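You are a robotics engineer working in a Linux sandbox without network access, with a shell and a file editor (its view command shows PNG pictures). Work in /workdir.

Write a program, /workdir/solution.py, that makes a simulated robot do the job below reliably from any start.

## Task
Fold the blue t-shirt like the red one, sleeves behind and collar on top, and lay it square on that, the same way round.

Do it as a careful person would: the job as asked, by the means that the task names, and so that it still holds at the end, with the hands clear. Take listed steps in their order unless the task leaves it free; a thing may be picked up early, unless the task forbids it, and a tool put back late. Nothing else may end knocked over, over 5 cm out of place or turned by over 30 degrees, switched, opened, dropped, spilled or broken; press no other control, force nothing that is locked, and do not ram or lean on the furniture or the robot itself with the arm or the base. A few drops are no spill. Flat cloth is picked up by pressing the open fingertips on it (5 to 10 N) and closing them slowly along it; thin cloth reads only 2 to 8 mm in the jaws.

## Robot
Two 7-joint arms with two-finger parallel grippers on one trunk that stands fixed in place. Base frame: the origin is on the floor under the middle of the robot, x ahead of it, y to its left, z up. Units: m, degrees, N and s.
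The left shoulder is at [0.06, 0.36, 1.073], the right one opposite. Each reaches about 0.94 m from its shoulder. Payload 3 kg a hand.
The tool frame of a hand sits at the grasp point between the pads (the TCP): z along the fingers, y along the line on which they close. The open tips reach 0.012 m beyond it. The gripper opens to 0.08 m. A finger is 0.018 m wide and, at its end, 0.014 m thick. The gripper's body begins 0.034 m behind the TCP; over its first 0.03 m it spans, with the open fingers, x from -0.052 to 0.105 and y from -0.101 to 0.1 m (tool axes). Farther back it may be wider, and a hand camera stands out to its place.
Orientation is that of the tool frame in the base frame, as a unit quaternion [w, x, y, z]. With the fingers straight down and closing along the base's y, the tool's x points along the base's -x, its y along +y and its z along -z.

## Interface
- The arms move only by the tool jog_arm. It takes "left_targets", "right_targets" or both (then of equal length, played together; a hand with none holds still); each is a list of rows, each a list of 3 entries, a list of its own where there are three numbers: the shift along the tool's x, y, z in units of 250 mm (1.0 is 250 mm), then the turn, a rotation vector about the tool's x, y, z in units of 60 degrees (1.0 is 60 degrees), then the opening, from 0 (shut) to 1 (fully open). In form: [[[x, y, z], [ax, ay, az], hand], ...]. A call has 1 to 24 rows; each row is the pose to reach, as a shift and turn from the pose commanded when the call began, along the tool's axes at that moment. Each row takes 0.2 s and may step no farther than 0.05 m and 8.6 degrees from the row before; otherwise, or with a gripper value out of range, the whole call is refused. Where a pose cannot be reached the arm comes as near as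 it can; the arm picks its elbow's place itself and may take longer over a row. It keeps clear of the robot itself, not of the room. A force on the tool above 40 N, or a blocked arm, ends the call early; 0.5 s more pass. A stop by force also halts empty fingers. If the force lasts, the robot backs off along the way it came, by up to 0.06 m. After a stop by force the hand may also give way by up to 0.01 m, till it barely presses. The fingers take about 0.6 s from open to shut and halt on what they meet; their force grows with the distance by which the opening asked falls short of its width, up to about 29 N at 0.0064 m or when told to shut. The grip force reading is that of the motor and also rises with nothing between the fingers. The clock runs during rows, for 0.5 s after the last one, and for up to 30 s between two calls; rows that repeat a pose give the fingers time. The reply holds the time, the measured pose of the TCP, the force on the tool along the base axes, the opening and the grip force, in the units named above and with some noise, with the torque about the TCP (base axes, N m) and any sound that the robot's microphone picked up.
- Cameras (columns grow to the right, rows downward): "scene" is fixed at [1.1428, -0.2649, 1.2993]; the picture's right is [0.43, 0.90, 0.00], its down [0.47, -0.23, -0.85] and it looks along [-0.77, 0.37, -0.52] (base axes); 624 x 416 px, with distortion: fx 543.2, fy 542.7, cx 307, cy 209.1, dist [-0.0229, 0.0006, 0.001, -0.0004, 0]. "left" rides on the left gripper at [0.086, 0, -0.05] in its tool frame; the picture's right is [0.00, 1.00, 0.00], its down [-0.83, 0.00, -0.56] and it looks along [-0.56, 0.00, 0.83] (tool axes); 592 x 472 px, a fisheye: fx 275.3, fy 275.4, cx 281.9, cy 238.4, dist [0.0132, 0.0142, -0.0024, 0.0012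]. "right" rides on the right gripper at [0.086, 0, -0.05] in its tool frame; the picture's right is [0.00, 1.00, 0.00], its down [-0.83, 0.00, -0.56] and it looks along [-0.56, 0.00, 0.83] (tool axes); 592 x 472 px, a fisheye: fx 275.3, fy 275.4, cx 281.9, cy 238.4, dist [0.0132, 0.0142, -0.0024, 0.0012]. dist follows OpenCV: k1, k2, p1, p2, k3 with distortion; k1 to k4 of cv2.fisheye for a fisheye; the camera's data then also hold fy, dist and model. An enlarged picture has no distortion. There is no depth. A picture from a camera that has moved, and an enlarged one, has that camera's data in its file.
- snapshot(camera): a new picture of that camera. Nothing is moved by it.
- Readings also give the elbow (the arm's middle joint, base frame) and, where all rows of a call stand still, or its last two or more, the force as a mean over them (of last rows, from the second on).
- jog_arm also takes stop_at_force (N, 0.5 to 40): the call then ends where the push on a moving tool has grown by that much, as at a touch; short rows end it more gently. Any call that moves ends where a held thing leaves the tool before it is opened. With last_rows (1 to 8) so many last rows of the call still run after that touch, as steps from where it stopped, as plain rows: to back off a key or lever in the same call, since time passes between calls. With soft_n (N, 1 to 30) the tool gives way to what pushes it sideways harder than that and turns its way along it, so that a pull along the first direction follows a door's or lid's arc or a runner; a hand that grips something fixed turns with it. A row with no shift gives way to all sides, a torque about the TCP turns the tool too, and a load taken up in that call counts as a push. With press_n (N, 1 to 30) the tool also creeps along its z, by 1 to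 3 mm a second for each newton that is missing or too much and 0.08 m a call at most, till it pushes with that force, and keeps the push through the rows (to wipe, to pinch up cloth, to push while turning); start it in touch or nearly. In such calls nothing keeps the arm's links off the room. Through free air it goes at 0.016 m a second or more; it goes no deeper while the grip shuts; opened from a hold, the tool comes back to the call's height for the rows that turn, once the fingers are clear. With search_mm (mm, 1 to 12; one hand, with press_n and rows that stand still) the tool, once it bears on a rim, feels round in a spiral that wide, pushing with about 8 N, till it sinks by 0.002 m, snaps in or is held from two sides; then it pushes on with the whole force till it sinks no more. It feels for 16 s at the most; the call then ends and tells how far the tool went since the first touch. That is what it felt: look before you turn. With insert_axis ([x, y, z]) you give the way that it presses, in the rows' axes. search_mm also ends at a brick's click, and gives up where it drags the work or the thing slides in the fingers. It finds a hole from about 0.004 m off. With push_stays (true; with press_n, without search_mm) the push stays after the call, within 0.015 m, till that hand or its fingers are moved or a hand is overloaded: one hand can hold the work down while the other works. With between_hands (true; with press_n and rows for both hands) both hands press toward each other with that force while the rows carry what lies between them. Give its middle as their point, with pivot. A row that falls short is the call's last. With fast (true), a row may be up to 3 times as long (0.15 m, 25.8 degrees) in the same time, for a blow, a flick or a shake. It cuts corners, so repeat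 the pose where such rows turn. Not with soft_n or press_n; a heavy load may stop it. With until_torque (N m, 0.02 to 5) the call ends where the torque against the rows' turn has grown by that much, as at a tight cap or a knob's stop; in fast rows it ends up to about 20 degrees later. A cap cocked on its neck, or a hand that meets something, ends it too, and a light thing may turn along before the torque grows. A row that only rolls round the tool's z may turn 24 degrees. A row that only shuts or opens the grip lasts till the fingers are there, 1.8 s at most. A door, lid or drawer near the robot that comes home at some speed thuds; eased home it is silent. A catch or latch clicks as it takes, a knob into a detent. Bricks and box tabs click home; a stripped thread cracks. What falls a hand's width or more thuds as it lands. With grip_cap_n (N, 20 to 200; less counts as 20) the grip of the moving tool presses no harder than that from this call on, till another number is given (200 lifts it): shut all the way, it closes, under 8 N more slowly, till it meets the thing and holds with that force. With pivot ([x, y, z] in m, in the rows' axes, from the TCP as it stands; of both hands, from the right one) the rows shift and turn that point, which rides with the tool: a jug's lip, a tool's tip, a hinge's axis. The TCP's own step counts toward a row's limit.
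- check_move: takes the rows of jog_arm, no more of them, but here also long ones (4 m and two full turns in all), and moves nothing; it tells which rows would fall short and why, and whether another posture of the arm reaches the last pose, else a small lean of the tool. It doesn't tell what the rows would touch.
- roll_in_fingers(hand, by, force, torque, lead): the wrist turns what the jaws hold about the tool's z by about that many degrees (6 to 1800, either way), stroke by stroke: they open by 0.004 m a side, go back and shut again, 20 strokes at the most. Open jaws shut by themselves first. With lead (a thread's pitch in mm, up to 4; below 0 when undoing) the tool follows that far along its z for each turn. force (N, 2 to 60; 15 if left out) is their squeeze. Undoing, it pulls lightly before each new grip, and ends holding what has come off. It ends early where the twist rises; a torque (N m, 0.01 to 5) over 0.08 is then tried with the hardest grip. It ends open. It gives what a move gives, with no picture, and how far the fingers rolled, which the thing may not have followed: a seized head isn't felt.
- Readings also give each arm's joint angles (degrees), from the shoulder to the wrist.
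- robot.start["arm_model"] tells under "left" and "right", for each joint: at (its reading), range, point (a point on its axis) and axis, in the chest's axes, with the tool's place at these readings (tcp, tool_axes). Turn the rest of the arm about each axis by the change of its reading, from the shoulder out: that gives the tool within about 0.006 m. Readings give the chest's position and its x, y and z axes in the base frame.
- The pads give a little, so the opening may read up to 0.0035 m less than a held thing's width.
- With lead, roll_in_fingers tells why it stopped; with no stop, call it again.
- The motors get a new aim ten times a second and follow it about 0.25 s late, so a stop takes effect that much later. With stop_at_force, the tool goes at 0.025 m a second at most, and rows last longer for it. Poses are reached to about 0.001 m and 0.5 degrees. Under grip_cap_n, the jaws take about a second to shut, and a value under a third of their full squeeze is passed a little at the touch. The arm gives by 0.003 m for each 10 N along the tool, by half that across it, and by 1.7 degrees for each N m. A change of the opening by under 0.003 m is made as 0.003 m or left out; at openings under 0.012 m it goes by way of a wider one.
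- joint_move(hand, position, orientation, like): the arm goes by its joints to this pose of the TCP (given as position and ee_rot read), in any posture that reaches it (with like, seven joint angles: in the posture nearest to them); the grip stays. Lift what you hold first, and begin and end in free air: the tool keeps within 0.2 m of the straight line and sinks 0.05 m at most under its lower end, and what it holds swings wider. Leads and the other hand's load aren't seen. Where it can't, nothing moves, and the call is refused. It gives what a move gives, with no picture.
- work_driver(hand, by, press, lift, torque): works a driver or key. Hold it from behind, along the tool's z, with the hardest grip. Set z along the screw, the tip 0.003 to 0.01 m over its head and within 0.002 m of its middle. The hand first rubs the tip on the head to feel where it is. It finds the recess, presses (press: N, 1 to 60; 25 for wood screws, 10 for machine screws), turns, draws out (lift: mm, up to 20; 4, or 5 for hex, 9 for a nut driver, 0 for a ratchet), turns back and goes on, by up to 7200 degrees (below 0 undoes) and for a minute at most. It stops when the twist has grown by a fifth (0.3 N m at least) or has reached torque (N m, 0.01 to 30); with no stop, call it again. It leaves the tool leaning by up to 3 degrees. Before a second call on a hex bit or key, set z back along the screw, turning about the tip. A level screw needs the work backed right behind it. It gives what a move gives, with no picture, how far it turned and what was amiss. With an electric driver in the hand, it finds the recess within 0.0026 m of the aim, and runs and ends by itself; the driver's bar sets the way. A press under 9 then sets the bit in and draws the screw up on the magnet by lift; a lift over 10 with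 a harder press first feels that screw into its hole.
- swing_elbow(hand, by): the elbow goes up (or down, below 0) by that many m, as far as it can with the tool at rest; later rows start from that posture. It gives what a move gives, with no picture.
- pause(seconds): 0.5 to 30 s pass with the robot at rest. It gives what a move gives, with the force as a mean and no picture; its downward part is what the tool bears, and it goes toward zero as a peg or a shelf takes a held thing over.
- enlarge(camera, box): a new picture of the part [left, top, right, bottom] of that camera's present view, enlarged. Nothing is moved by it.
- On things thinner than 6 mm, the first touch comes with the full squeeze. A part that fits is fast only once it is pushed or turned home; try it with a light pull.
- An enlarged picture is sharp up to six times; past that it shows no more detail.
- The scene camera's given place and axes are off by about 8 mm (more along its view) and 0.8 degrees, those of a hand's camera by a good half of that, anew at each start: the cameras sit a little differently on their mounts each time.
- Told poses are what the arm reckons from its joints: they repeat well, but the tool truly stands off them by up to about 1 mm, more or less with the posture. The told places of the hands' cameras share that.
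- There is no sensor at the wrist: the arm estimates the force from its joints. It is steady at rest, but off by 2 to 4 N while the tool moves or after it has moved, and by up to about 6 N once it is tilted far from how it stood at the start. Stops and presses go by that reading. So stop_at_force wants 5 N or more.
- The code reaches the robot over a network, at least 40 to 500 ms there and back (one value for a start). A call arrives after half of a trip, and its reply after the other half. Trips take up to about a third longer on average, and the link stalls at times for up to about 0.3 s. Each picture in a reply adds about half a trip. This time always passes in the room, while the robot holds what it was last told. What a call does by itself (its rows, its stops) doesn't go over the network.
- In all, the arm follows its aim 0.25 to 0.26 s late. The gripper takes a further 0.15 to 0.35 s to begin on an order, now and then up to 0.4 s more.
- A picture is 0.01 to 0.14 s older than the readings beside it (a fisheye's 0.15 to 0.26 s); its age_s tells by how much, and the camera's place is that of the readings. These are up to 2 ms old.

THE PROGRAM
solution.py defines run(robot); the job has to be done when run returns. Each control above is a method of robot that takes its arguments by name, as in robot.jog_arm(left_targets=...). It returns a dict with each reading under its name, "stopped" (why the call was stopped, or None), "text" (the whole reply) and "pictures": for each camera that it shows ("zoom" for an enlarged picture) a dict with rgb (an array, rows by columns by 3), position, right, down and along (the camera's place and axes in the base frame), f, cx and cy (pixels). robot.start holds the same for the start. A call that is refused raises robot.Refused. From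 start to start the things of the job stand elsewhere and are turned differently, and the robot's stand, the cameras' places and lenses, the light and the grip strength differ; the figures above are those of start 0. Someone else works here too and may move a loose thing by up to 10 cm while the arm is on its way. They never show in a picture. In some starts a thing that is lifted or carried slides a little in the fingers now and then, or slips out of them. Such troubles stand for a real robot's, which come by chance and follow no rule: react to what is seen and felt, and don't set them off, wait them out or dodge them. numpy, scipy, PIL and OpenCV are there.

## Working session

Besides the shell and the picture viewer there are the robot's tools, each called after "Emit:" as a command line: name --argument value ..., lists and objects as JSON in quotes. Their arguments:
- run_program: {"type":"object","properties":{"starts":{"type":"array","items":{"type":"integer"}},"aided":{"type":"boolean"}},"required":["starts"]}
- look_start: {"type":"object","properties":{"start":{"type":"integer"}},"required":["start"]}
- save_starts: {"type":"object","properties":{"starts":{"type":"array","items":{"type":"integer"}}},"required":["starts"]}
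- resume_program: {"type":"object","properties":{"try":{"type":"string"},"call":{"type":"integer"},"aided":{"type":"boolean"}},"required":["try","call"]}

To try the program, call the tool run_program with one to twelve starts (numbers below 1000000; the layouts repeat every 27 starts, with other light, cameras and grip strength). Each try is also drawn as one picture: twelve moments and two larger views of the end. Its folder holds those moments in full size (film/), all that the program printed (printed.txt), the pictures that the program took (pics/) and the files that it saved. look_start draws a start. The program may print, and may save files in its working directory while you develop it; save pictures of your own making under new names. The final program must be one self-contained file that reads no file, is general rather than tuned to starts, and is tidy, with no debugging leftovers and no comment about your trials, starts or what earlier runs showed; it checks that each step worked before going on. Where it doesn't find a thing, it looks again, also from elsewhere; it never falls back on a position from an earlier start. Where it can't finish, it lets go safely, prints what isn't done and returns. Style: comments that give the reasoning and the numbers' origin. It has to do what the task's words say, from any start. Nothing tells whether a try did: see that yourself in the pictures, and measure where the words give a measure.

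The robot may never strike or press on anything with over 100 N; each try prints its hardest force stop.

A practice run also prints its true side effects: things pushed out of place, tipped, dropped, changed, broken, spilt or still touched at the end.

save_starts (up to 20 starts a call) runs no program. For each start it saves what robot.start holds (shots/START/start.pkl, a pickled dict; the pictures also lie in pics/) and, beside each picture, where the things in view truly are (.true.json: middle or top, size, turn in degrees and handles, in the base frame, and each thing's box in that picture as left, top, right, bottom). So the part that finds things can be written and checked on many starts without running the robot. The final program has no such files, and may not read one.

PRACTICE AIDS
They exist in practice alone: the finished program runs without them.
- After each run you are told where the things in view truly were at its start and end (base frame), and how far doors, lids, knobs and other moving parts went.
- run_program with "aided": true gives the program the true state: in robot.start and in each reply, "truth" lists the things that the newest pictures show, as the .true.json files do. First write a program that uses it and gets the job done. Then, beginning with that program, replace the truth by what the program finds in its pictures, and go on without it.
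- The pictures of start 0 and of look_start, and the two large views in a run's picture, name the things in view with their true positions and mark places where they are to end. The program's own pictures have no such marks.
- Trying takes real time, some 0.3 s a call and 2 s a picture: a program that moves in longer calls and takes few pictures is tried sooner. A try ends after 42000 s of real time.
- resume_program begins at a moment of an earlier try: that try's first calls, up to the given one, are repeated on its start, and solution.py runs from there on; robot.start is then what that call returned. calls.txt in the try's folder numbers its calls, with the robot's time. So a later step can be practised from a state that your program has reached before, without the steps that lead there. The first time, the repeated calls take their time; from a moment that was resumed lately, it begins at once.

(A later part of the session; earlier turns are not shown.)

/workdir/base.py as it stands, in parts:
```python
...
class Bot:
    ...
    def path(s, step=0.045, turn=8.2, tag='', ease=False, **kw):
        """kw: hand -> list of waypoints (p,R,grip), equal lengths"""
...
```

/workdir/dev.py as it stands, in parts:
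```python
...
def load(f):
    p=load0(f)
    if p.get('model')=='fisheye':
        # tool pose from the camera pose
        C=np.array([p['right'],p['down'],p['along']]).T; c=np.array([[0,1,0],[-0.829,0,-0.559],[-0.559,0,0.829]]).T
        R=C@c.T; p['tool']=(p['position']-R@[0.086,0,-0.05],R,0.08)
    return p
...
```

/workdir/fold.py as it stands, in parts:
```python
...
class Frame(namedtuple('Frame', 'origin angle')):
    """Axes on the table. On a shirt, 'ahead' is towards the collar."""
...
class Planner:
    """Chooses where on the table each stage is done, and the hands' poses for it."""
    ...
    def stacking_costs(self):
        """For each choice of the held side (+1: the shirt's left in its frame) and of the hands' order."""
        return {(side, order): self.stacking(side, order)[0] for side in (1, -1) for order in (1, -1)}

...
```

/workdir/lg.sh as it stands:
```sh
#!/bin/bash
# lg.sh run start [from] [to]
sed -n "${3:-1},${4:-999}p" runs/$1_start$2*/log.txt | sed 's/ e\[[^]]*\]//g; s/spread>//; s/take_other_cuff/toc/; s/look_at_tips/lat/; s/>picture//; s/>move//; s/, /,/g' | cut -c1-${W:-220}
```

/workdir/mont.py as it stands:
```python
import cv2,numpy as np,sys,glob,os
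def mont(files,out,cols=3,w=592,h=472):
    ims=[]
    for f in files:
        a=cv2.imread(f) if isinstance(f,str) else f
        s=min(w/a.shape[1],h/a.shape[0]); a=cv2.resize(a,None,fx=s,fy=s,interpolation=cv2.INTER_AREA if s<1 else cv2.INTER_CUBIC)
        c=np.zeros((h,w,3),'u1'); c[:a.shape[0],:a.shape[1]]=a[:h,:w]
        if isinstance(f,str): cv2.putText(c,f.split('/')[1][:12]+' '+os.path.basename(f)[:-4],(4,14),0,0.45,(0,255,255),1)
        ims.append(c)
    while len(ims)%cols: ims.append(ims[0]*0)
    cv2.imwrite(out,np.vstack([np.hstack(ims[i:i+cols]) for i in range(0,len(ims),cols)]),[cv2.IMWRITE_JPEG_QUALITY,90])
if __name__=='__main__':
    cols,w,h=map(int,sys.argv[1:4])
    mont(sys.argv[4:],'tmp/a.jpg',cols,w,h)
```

```bash
cd /workdir && cat > t35.py <<'E'
from dev import *
st=pickle.load(open('runs/029_start466/state.pkl','rb')); P0=st['planner']
for th in (-7,3,13,23):
  print('angle',th)
  for x in (0.66,0.70,0.74,0.78):
    row=[]
    for y in (0.40,0.32,0.26,0.22,0.18,0.14,0.10):
      p=P0.pile._replace(frame=F.Frame(np.array([x,y]),th))
      sc=sorted(F.Planner(P0.table,p).stacking_costs().values())
      row.append(f'{min(sc[0],99):5.2f}/{min(sc[1],99):5.2f}')
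    print(x,*row)
E
python3 t35.py; grep -n "slide_pile" runs/026_start{331,358,412}/log.txt | sed 's/ e\[[^]]*\]//g; s/, /,/g' | cut -c1-190 | grep -v "raise_el\|part_arms\|reach_out" | head -40; python3 - <<'E'
import pickle
for s in (331,358,412):
    print(s)
    last=None
    for fn,st,r in pickle.load(open(f'/workdir/runs/026_start{s}/snaps.pkl','rb')):
        t=[(t['name'][:12],t['centre'],t['yaw']) for t in r.get('truth',[]) if 'red' in t['name'] and 'shirt' in t['name']]
        if t and t!=last: print(' ',fn,st[:40],t); last=t
E
```

```text
angle -7
0.66 13.38/23.85  6.43/ 9.64  0.92/ 1.97  0.56/ 2.60  0.86/ 1.29  0.93/ 0.93  0.50/ 1.09
0.7 15.67/28.17  8.39/14.14  3.25/ 4.18  0.62/ 1.95  0.59/ 1.29  0.59/ 0.80  1.03/ 1.39
0.74 20.62/33.33 10.82/19.13  5.79/ 9.31  2.54/ 3.42  0.72/ 1.47  0.71/ 1.18  0.94/ 1.07
0.78 25.78/39.44 13.55/24.85  8.74/14.94  5.72/ 9.08  2.74/ 3.62  1.50/ 1.80  1.52/ 1.61
angle 3
0.66 10.49/18.67  3.29/ 5.24  0.49/ 1.04  0.44/ 0.74  0.43/ 0.70  0.55/ 0.70  0.65/ 1.16
0.7 12.59/22.87  5.63/ 9.86  0.87/ 1.84  0.50/ 0.98  0.47/ 0.70  0.50/ 0.67  0.55/ 0.62
0.74 17.32/27.43  8.13/14.75  3.51/ 5.84  0.62/ 1.65  0.61/ 0.86  0.76/ 0.77  0.74/ 0.74
0.78 22.53/32.44 10.95/20.02  6.46/11.32  3.55/ 5.80  1.13/ 1.87  1.10/ 1.26  0.95/ 1.57
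angle 13
0.66  8.06/15.03  1.38/ 2.14  0.38/ 0.70  0.37/ 0.62  0.35/ 0.61  0.36/ 0.79  0.40/ 1.17
0.7 10.84/19.47  3.80/ 6.95  0.45/ 1.20  0.41/ 0.62  0.45/ 0.61  0.50/ 0.56  0.58/ 0.60
0.74 16.02/24.20  6.34/12.01  1.82/ 3.33  0.55/ 1.20  0.62/ 0.66  0.56/ 0.65  0.55/ 0.81
0.78 21.52/29.24 10.41/17.36  4.80/ 8.98  2.05/ 3.65  1.03/ 1.25  0.68/ 1.21  0.67/ 1.55
angle 23
0.66  6.45/12.66  0.43/ 1.63  0.31/ 0.56  0.30/ 0.55  0.35/ 0.48  0.40/ 0.48  0.42/ 0.45
0.7 11.07/17.33  2.43/ 5.14  0.40/ 0.80  0.45/ 0.55  0.45/ 0.50  0.44/ 0.51  0.42/ 0.60
0.74 16.49/22.26  5.55/10.45  0.75/ 2.08  0.60/ 0.80  0.50/ 0.60  0.44/ 0.70  0.43/ 0.81
0.78 22.21/27.48 11.60/15.98  4.17/ 7.92  1.10/ 2.84  0.80/ 1.01  0.51/ 1.16  0.53/ 1.55
runs/026_start331/log.txt:102:99 [1486] t=161.0 stack>slide_pile>travel>move n7F l[0.83,0.575,0.95] F0.4 w0.0799 r[0.363,-0.574,1.09] F1.3 w0.0797 
runs/026_start331/log.txt:103:100 [1489] t=164.5 stack>slide_pile>travel>move n11 l[0.812,0.532,0.745] F-0.1 w0.0799 r[0.364,-0.569,1.09] F0.0 w0.0797 
runs/026_start331/log.txt:104:101 [1498] t=169.3 stack>slide_pile>move n21 l[0.731,0.232,0.745] F-0.6 w0.0799 r[0.363,-0.569,1.09] F1.1 w0.0797 
runs/026_start331/log.txt:105:102 [1500] t=170.8 stack>slide_pile>move n1 l[0.737,0.255,0.745] F0.7 w0.0799 r[0.363,-0.569,1.09] F1.7 w0.0797 
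runs/026_start331/log.txt:130:127 [2354] t=216.0 return_pile>slide_pile>travel>move n4F l[0.704,0.047,0.95] F-0.6 w0.0799 r[0.364,-0.572,1.09] F2.4 w0.0797 
runs/026_start331/log.txt:131:128 [2360] t=218.7 return_pile>slide_pile>travel>move n11 l[0.68,0.004,0.747] F0.2 w0.0799 r[0.363,-0.572,1.09] F2.4 w0.0797 
runs/026_start331/log.txt:132:129 [2479] t=223.5 return_pile>slide_pile>move n21 l[0.754,0.303,0.746] F-0.4 w0.0799 r[0.364,-0.572,1.09] F2.6 w0.0797 
runs/026_start331/log.txt:133:130 [2486] t=224.4 return_pile>slide_pile>move n1 l[0.748,0.279,0.746] F0.5 w0.0799 r[0.363,-0.572,1.09] F1.9 w0.0797 
runs/026_start358/log.txt:102:99 [1569] t=163.1 stack>slide_pile>travel>move n7F l[0.83,0.577,0.95] F-2.2 w0.0799 r[0.364,-0.573,1.09] F0.3 w0.0796 
runs/026_start358/log.txt:103:100 [1572] t=165.9 stack>slide_pile>travel>move n11 l[0.811,0.53,0.747] F-1.6 w0.0799 r[0.364,-0.573,1.091] F-0.2 w0.0796 
runs/026_start358/log.txt:104:101 [1581] t=170.9 stack>slide_pile>move n21 l[0.73,0.232,0.749] F-0.2 w0.0799 r[0.364,-0.573,1.091] F-0.9 w0.0796 
runs/026_start358/log.txt:105:102 [1583] t=171.7 stack>slide_pile>move n1 l[0.736,0.256,0.749] F-0.6 w0.0799 r[0.364,-0.573,1.091] F-1.0 w0.0796 
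runs/026_start358/log.txt:129:126 [2363] t=213.0 return_pile>slide_pile>travel>move n2F l[0.719,0.048,0.952] F1.5 w0.0799 r[0.363,-0.572,1.091] F-0.5 w0.0801 
runs/026_start358/log.txt:130:127 [2366] t=215.8 return_pile>slide_pile>travel>move n11 l[0.694,0.004,0.746] F0.6 w0.0799 r[0.364,-0.572,1.09] F-1.0 w0.0801 
runs/026_start358/log.txt:131:128 [2491] t=220.7 return_pile>slide_pile>move n21 l[0.757,0.304,0.747] F0.2 w0.0799 r[0.364,-0.572,1.09] F-0.6 w0.0801 
runs/026_start358/log.txt:132:129 [2504] t=221.6 return_pile>slide_pile>move n1 l[0.752,0.279,0.747] F-0.1 w0.0799 r[0.363,-0.572,1.09] F-0.5 w0.0801 
runs/026_start358/log.txt:561:526 [7457] t=777.1 stack>slide_pile>travel>move n7F l[0.795,0.583,0.949] F-0.6 w0.0796 r[0.364,-0.573,1.089] F-1.4 w0.0801 
runs/026_start358/log.txt:562:527 [7459] t=780.0 stack>slide_pile>travel>move n11 l[0.777,0.537,0.749] F0.4 w0.0796 r[0.363,-0.573,1.09] F-1.4 w0.0801 
runs/026_start358/log.txt:563:528 [7466] t=785.0 stack>slide_pile>move n22 l[0.72,0.215,0.746] F0.1 w0.0796 r[0.363,-0.573,1.09] F-1.4 w0.0801 
runs/026_start358/log.txt:564:529 [7467] t=786.0 stack>slide_pile>move n1 l[0.724,0.24,0.746] F0.1 w0.0796 r[0.363,-0.573,1.09] F-1.3 w0.0801 
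runs/026_start358/log.txt:588:553 [7735] t=829.5 return_pile>slide_pile>travel>move n4F l[0.71,0.029,0.949] F-1.0 w0.0801 r[0.363,-0.572,1.09] F-1.8 w0.0801 
runs/026_start358/log.txt:589:554 [7737] t=832.3 return_pile>slide_pile>travel>move n11 l[0.688,-0.012,0.748] F0.6 w0.0801 r[0.363,-0.572,1.09] F-2.0 w0.0801 
runs/026_start358/log.txt:590:555 [7766] t=836.5 return_pile>slide_pile>move n22 l[0.725,0.224,0.752] F-0.2 w0.0801 r[0.363,-0.572,1.09] F-1.7 w0.0801 !! stopped in row 18 (left hand): the f
runs/026_start358/log.txt:591:556 [7768] t=837.4 return_pile>slide_pile>move n1 l[0.721,0.199,0.752] F-0.5 w0.0801 r[0.363,-0.572,1.09] F-1.7 w0.0801 
runs/026_start358/log.txt:595:560 [7771] t=841.5 return_pile>slide_pile>travel>move n2F l[0.742,0.245,0.95] F1.1 w0.0801 r[0.363,-0.572,1.09] F-1.9 w0.0801 
runs/026_start358/log.txt:596:561 [7773] t=844.3 return_pile>slide_pile>travel>move n11 l[0.722,0.198,0.747] F-0.2 w0.0801 r[0.364,-0.572,1.09] F-1.1 w0.0801 
runs/026_start358/log.txt:597:562 [7786] t=846.5 return_pile>slide_pile>move n8 l[0.738,0.307,0.748] F0.7 w0.0801 r[0.364,-0.572,1.09] F-0.9 w0.0801 
runs/026_start358/log.txt:598:563 [7789] t=847.3 return_pile>slide_pile>move n1 l[0.735,0.283,0.747] F-0.6 w0.0801 r[0.364,-0.572,1.091] F-0.8 w0.0801 
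runs/026_start412/log.txt:104:101 [1748] t=203.2 stack>slide_pile>travel>move n7F l[0.83,0.577,0.952] F-0.3 w0.08 r[0.364,-0.573,1.09] F2.1 w0.08 
runs/026_start412/log.txt:105:102 [1750] t=206.3 stack>slide_pile>travel>move n11 l[0.812,0.529,0.747] F0.8 w0.08 r[0.363,-0.572,1.09] F2.2 w0.08 
runs/026_start412/log.txt:106:103 [1761] t=211.4 stack>slide_pile>move n21 l[0.73,0.23,0.748] F-0.2 w0.08 r[0.363,-0.572,1.09] F1.7 w0.08 
runs/026_start412/log.txt:107:104 [1762] t=212.6 stack>slide_pile>move n1 l[0.738,0.253,0.748] F-1.2 w0.08 r[0.362,-0.572,1.09] F2.3 w0.08 
runs/026_start412/log.txt:137:133 [2675] t=277.2 return_pile>slide_pile>travel>move n10F l[0.723,0.135,0.989] F0.3 w0.0798 r[0.363,-0.572,1.09] F0.1 w0.0798  !! left hand out of reach,approa
runs/026_start412/log.txt:140:136 [2678] t=281.3 return_pile>slide_pile>travel>move>move n6F l[0.722,0.134,0.989] F0.0 w0.0798 r[0.363,-0.572,1.09] F0.3 w0.0798  !! left hand out of reach,ap
runs/026_start412/log.txt:147:143 [2688] t=294.0 return_pile>slide_pile>travel>move n6F l[0.708,0.046,0.951] F0.7 w0.0798 r[0.364,-0.571,1.09] F2.2 w0.0798 
runs/026_start412/log.txt:148:144 [2699] t=297.5 return_pile>slide_pile>travel>move n11 l[0.684,0.003,0.747] F-1.8 w0.0798 r[0.363,-0.572,1.09] F2.7 w0.0798 
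runs/026_start412/log.txt:149:145 [2815] t=302.6 return_pile>slide_pile>move n21 l[0.755,0.302,0.746] F-0.8 w0.0798 r[0.363,-0.572,1.09] F1.6 w0.0798 
runs/026_start412/log.txt:150:146 [2824] t=304.5 return_pile>slide_pile>move n1 l[0.749,0.278,0.746] F-0.5 w0.0798 r[0.363,-0.572,1.09] F2.0 w0.0798 
331
  pics/001_scene.png survey>search>picture [('folded red t', [0.781, 0.405, 0.761], -97.0)]
  pics/052_left.png spread>take_cuff>find_shirt>look>picture [('folded red t', [0.78, 0.405, 0.761], -97.0)]
  pics/127_left.png stack>look_at_pile>look>picture [('folded red t', [0.71, 0.131, 0.761], -99.0)]
  pics/159_left.png return_pile>look_at_pile>look>picture [('folded red t', [0.747, 0.408, 0.761], -96.0)]
358
  pics/001_scene.png survey>search>picture [('folded red t', [0.781, 0.405, 0.761], -97.0)]
  pics/128_left.png stack>look_at_pile>look>picture [('folded red t', [0.72, 0.13, 0.761], -98.0)]
  pics/151_left.png return_pile>look_at_pile>look>picture [('folded red t', [0.72, 0.131, 0.761], -98.0)]
  pics/159_left.png return_pile>look_at_pile>look>picture [('folded red t', [0.756, 0.409, 0.761], -96.0)]
  pics/582_left.png stack>look_at_pile>look>picture [('folded red t', [0.707, 0.114, 0.761], -98.0)]
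  pics/603_left.png return_pile>look_at_pile>look>picture [('folded red t', [0.707, 0.115, 0.761], -98.0)]
  pics/610_left.png return_pile>look_at_pile>look>picture [('folded red t', [0.737, 0.327, 0.761], -95.0)]
  pics/617_left.png return_pile>look_at_pile>look>picture [('folded red t', [0.748, 0.411, 0.761], -95.0)]
412
  pics/001_scene.png survey>search>picture [('folded red t', [0.781, 0.405, 0.761], -97.0)]
  pics/057_left.png spread>take_cuff>find_shirt>look>picture [('folded red t', [0.78, 0.405, 0.761], -97.0)]
  pics/133_left.png stack>look_at_pile>look>picture [('folded red t', [0.714, 0.13, 0.761], -98.0)]
  pics/182_left.png return_pile>look_at_pile>look>picture [('folded red t', [0.75, 0.408, 0.761], -96.0)]
```

```bash
cd /workdir && diff src_026b/d_plan.py src/d_plan.py; diff src_026b/e_steps.py src/e_steps.py
```

```text
22d21
< SKEW = 0.25            # the tips' friction lets them push the pile this far off square to its side
49c48
<         ground = np.where(off_pile < 0.02, self.pile.top + 0.004, self.table.top)
---
>         ground = np.where(off_pile < np.where(body, 0.02, 0.009), self.pile.top + 0.004, self.table.top)
52c51
<         lift = (np.maximum(ground + 0.002 - hull[..., 2], 0) * (body | (not pinch))).max(1)
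---
>         lift = np.maximum(ground + 0.002 - hull[..., 2], 0).max(1)
117c116
<         return self.pile._replace(frame=self.pile.frame.moved(*shift))
---
>         return self.pile._replace(frame=self.pile.frame.moved(0, shift))
120c119
<         """How far (ahead, left) the pile has to be slid for both hands to reach it; mostly not at all."""
---
>         """How far to its left the pile has to be slid for both hands to reach it; mostly not at all."""
124c123
<             return (sorted(Planner(self.table, pile).stacking_costs().values())[1] + abs(shift[1])
---
>             return (sorted(Planner(self.table, pile).stacking_costs().values())[1] + abs(shift)
127,130c126,127
<             return np.zeros(2)
<         nearer = np.sign(self.pile.frame.local(np.zeros(2)))
<         return min((nearer * (skew * way, way) for way in np.arange(0.04, 0.31, 0.02)
<                     for skew in (0.4 * SKEW, 0.7 * SKEW, SKEW)), key=cost)
---
>             return 0.0
>         return min(0.02 * np.arange(-14, 15), key=cost)
138,140c135,137
<         way, frame = np.sign(shift[1]), self.pile.frame
<         touch = -shift / abs(shift[1]) * (self.pile.half[1] + TIP)
<         places = [at(frame.world(touch + s), self.table.top + TIP + 0.005) for s in ((0, -0.025 * way), shift)]
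---
>         way, frame = np.sign(shift), self.pile.frame
>         touch = -way * (self.pile.half[1] + TIP)
>         places = [at(frame.world((0, touch + s)), self.table.top + TIP + 0.005) for s in (-0.025 * way, shift)]
172c169
<     def hindrance(self, points, off_table, on_pile, shift=np.zeros(2)):
---
>     def hindrance(self, points, off_table, on_pile, shift=0.0):
174c171
<         room = np.min([self.slid(f * shift).outside(points) for f in ((0, 0.5, 1) if shift.any() else (0,))], 0)
---
>         room = np.min([self.slid(f * shift).outside(points) for f in ((0, 0.5, 1) if shift else (0,))], 0)
7c7,8
< ATTEMPTS = 4           # after a mishap the shirt is spread anew, and not every spreading comes out flat
---
> ATTEMPTS = 2           # after a mishap the shirt is spread anew, and not every spreading comes out flat
> GENTLY = 0.008         # a row's step near things: a force stop comes 0.25 s late and adds 3 N for each mm
25a27
>         self.parcel = False        # whether the shirt lies neatly on the pile, and hides it
61c63
<                     arms.move([goal], step=0.02, resumes=1)    # slowly enough for a harmless force stop
---
>                     arms.move([goal], step=GENTLY, resumes=1)
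132,133c134,135
<     def feel(self, spot, height):
<         """The true height of a surface whose height is known to about 0.02."""
---
>     def feel(self, spot, highest):
>         """The height of what lies at a spot, by touch. Pictures can be 0.03 out, so begin well above it."""
135c137
<         over = Pose(at(spot, height + TIP + 0.03), bearing(spot - SHOULDER[hand][:2]), 0, 0, 0.5)
---
>         over = Pose(at(spot, highest + TIP), bearing(spot - SHOULDER[hand][:2]), 0, 0, 0.5)
137c139
<         self.press([hand], 6, 0.03)
---
>         self.press([hand], 6, 0.06)
164c166
<         self.level = self.feel(bare_spot(find_table(pics, self.level, things), things), self.level)
---
>         self.level = self.feel(bare_spot(find_table(pics, self.level, things), things), self.level + 0.07)
167,168c169,173
<         pile = find_pile(self.look(red[:2], 0.36), red, red[2] + 0.015)
<         self.planner = Planner(table, pile._replace(top=self.feel(pile.frame.origin, pile.top)))
---
>         pic = self.look(red[:2], 0.36)
>         top = self.feel(find_pile(pic, red, self.level + 2 * PARCEL).frame.origin, self.level + 0.11)
>         if top < self.level + PARCEL / 2:
>             raise Failed('the pile is not where it was seen')
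>         self.planner = Planner(table, find_pile(pic, red, top))
182,183c187,191
<         with suppress(Failed):                # the blue shirt may cover a part of it
<             pile = find_pile(pic, pile.frame.origin, pile.top)
---
>         with suppress(Failed):                # the blue shirt may spoil its outline
>             if self.parcel:
>                 pile = pile._replace(frame=find_pile(pic, pile.frame.origin, pile.top + PARCEL, is_blue).frame)
>             else:
>                 pile = find_pile(pic, pile.frame.origin, pile.top)
189c197
<         """Push the pile by (ahead, left); it slides as a whole, with about 1 N."""
---
>         """Push the pile to its left (below zero: right); it slides as a whole, with about 1 N."""
195c203
<         planner.pile = planner.slid(shift * max(1 - (end.p - now.p) @ way / np.linalg.norm(shift), 0))
---
>         planner.pile = planner.slid(shift * max(1 - (end.p - now.p) @ way / abs(shift), 0))
204,205c212,213
<             ahead, left = self.planner.pile.frame.local(self.home)
<             if abs(left) < 0.015:
---
>             shift = self.planner.pile.frame.local(self.home)[1]
>             if abs(shift) < 0.015:
208,209c216
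<             most = 1.3 * SKEW * abs(left)
<             self.slide_pile(np.array([np.clip(ahead, -most, most), left]), 38)
---
>             self.slide_pile(shift, 38)
229c236
<             arms.move([shifted({h: station[h] for h in hands}, 0.007 * UP, opening)], step=0.03, slack=0.008)
---
>             arms.move([shifted({h: station[h] for h in hands}, 0.007 * UP, opening)], step=GENTLY, slack=0.008)
305c312
<                  if pile.outside(spot := tip + 0.011 * unit(inward)) > 0.02 and planner.table.outside(spot, 0.08) < -0.01]
---
>                  if planner.table.outside(spot := tip + 0.011 * unit(inward), corner=0.08) < -0.01]
465c472
<         if self.shift.any() and self.home is None:
---
>         if self.shift and self.home is None:
485a493
>         self.parcel = True
490c498
<     steps = [folder.survey, folder.spread, folder.halve, folder.stack, folder.return_pile, folder.check]
---
>     steps = [folder.survey, folder.spread, folder.halve, folder.stack, folder.check, folder.return_pile]
504c512,513
<             stage = stage if isinstance(trouble, Moved) else min(stage, 1)
---
>             if not folder.parcel and not isinstance(trouble, Moved):
>                 stage = min(stage, 1)
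509c518,519
<     print('Not done: the blue shirt does not lie neatly folded on the red one.')
---
>     print('Not done:', 'the pile is not back in its place.' if folder.parcel
>           else 'the blue shirt does not lie neatly folded on the red one.')
```

```bash
cd /workdir && W=200 ./lg.sh 029 466 32 64; python3 - <<'E'
import sys; sys.path.insert(0,'/workdir')
import cv2,glob,mont,pickle
d='/workdir/runs/029_start466/'
S=[s for s in pickle.load(open(d+'snaps.pkl','rb')) if 'take_cuff' in s[1]]
mont.mont([cv2.imread(d+s[0]) for s in S[:6]],'/workdir/tmp/a.jpg',3,592,472)
print([s[:2] for s in S[:6]])
E
```

```text
31 [58] t=41.5 survey>feel>travel n19 l[0.364,0.572,1.088] F-1.5 w0.0799 r[0.693,-0.167,0.81] F0.4 w0.04 
32 [63] t=46.7 survey>feel>press>stay n22 l[0.364,0.572,1.088] F-1.3 w0.0799 r[0.694,-0.166,0.777] F1.2 w0.04 
33 [64] t=48.4 survey>feel>press>stay n4 l[0.364,0.572,1.088] F-1.4 w0.0799 r[0.694,-0.167,0.772] F1.0 w0.04 
34 [65] t=50.0 survey>feel>press>stay n4 l[0.364,0.572,1.088] F-1.4 w0.0799 r[0.694,-0.166,0.766] F-0.2 w0.04 
35 [66] t=51.7 survey>feel>press>stay n4 l[0.364,0.572,1.088] F-1.5 w0.0799 r[0.694,-0.166,0.755] F0.6 w0.04 
36 [68] t=53.3 survey>feel>press>stay n4 l[0.364,0.572,1.088] F-1.6 w0.0799 r[0.693,-0.166,0.745] F-0.1 w0.04 
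37 [69] t=55.0 survey>feel>press>stay n4 l[0.363,0.572,1.088] F-1.5 w0.0799 r[0.693,-0.166,0.742] F7.1 w0.04 
38 [76] t=58.9 survey>look>travel n10F l[0.754,0.331,1.015] F-0.7 w0.0799 r[0.365,-0.574,1.088] F-0.5 w0.0799 
39 [77] t=60.2 survey>look>pause n0 l[0.754,0.333,1.015] F-0.5 w0.0799 r[0.365,-0.574,1.088] F-0.5 w0.0799 
   40 pics/049_left.png survey>look [[0.67,0.06,0.733],[0.72,0.097,0.732],[0.758,0.034,0.731],[0.658,0.198,0.732]] [0.758,0.131,0.732] 0.22 0.795
41 [81] t=63.1 survey>feel>travel n6F l[0.799,0.449,0.951] F-1.5 w0.04 r[0.364,-0.572,1.09] F0.1 w0.0799 
42 [84] t=67.5 survey>feel>travel n14 l[0.779,0.403,0.853] F-0.6 w0.04 r[0.363,-0.572,1.09] F0.2 w0.0799 
43 [88] t=72.8 survey>feel>press>stay n22 l[0.779,0.403,0.795] F-1.7 w0.04 r[0.363,-0.572,1.09] F0.1 w0.0799 
44 [90] t=74.4 survey>feel>press>stay n4 l[0.779,0.403,0.783] F-1.0 w0.04 r[0.363,-0.572,1.09] F0.3 w0.0799 
45 [93] t=76.0 survey>feel>press>stay n4 l[0.779,0.403,0.779] F4.0 w0.04 r[0.362,-0.572,1.09] F0.4 w0.0799 
46 [97] t=77.7 survey>feel>press>stay n4 l[0.779,0.403,0.779] F5.2 w0.04 r[0.362,-0.572,1.09] F0.2 w0.0799 
47 [182] t=97.3 take_cuff>find_shirt>look>travel n6F l[0.723,0.162,1.014] F-2.7 w0.0799 r[0.365,-0.571,1.09] F0.1 w0.0799 
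48 [183] t=98.6 take_cuff>find_shirt>look>pause n0 l[0.723,0.163,1.014] F-2.5 w0.0799 r[0.364,-0.571,1.09] F0.2 w0.0799 
   49 pics/061_left.png take_cuff>find_shirt>look [[0.67,0.06,0.733],[0.72,0.097,0.732],[0.758,0.034,0.731],[0.658,0.198,0.732]] [0.758,0.131,0.732] 0.22 0.795
50 [188] t=102.7 take_cuff>take>travel n8F l[0.669,0.237,0.95] F-1.8 w0.0479 r[0.363,-0.572,1.09] F0.8 w0.0799 
51 [191] t=106.9 take_cuff>take>travel n17 l[0.651,0.19,0.828] F0.4 w0.0479 r[0.362,-0.573,1.09] F-0.1 w0.0799 
52 [192] t=108.1 take_cuff>take>raise_elbows n0 l[0.651,0.19,0.827] F0.1 w0.0479 r[0.363,-0.573,1.09] F-0.1 w0.0799 
   53 pics/067_left.png take_cuff>take [[0.67,0.06,0.733],[0.72,0.097,0.732],[0.758,0.034,0.731],[0.658,0.198,0.732]] [0.758,0.131,0.732] 0.22 0.795
54 [210] t=111.4 take_cuff>take n10 l[0.652,0.19,0.755] F-2.1 w0.0479 r[0.362,-0.573,1.09] F-0.3 w0.0799 
55 [232] t=113.1 take_cuff>take>press>stay n4 l[0.651,0.19,0.742] F0.9 w0.0479 r[0.362,-0.573,1.09] F-0.1 w0.0799 
56 [254] t=114.7 take_cuff>take>press>stay n4 l[0.652,0.19,0.742] F5.7 w0.0482 r[0.362,-0.573,1.09] F-0.3 w0.0799 
57 [275] t=116.0 take_cuff>take>stay n2 l[0.651,0.19,0.742] F0.2 w0.0241 r[0.363,-0.573,1.09] F0.0 w0.0799 !! stopped in row 1 (left hand): the force on the tool passed its limit at 40 N (the readings
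58 [331] t=121.1 hang n21 l[0.491,0.099,1.42] F-2.1 w0.0 r[0.363,-0.573,1.09] F0.2 w0.0799 
Mishap in the step "spread": the left hand has lost the shirt.
59 [333] t=122.8 put_down>stay n1 l[0.491,0.099,1.42] F-2.0 w0.04 r[0.363,-0.573,1.09] F0.4 w0.0799 
60 [335] t=125.3 put_down>part_arms n8F l[0.362,0.572,1.091] F-0.7 w0.0799 r[0.362,-0.573,1.09] F-1.4 w0.0799 
61 [336] t=126.7 put_down>part_arms>raise_elbows n0 l[0.363,0.573,1.092] F-0.8 w0.0799 r[0.362,-0.573,1.09] F-0.2 w0.0799 
62 [336] t=127.7 put_down>part_arms n1 l[0.363,0.573,1.091] F-0.9 w0.0799 r[0.363,-0.572,1.09] F-0.6 w0.0799 
[('pics/061_left.png', 'spread>take_cuff>find_shirt>look>picture'), ('pics/067_left.png', 'spread>take_cuff>take>picture'), ('pics/083_left.png', 'spread>take_cuff>find_shirt>look>picture'), ('pics/088_left.png', 'spread>take_cuff>take>picture')]
```

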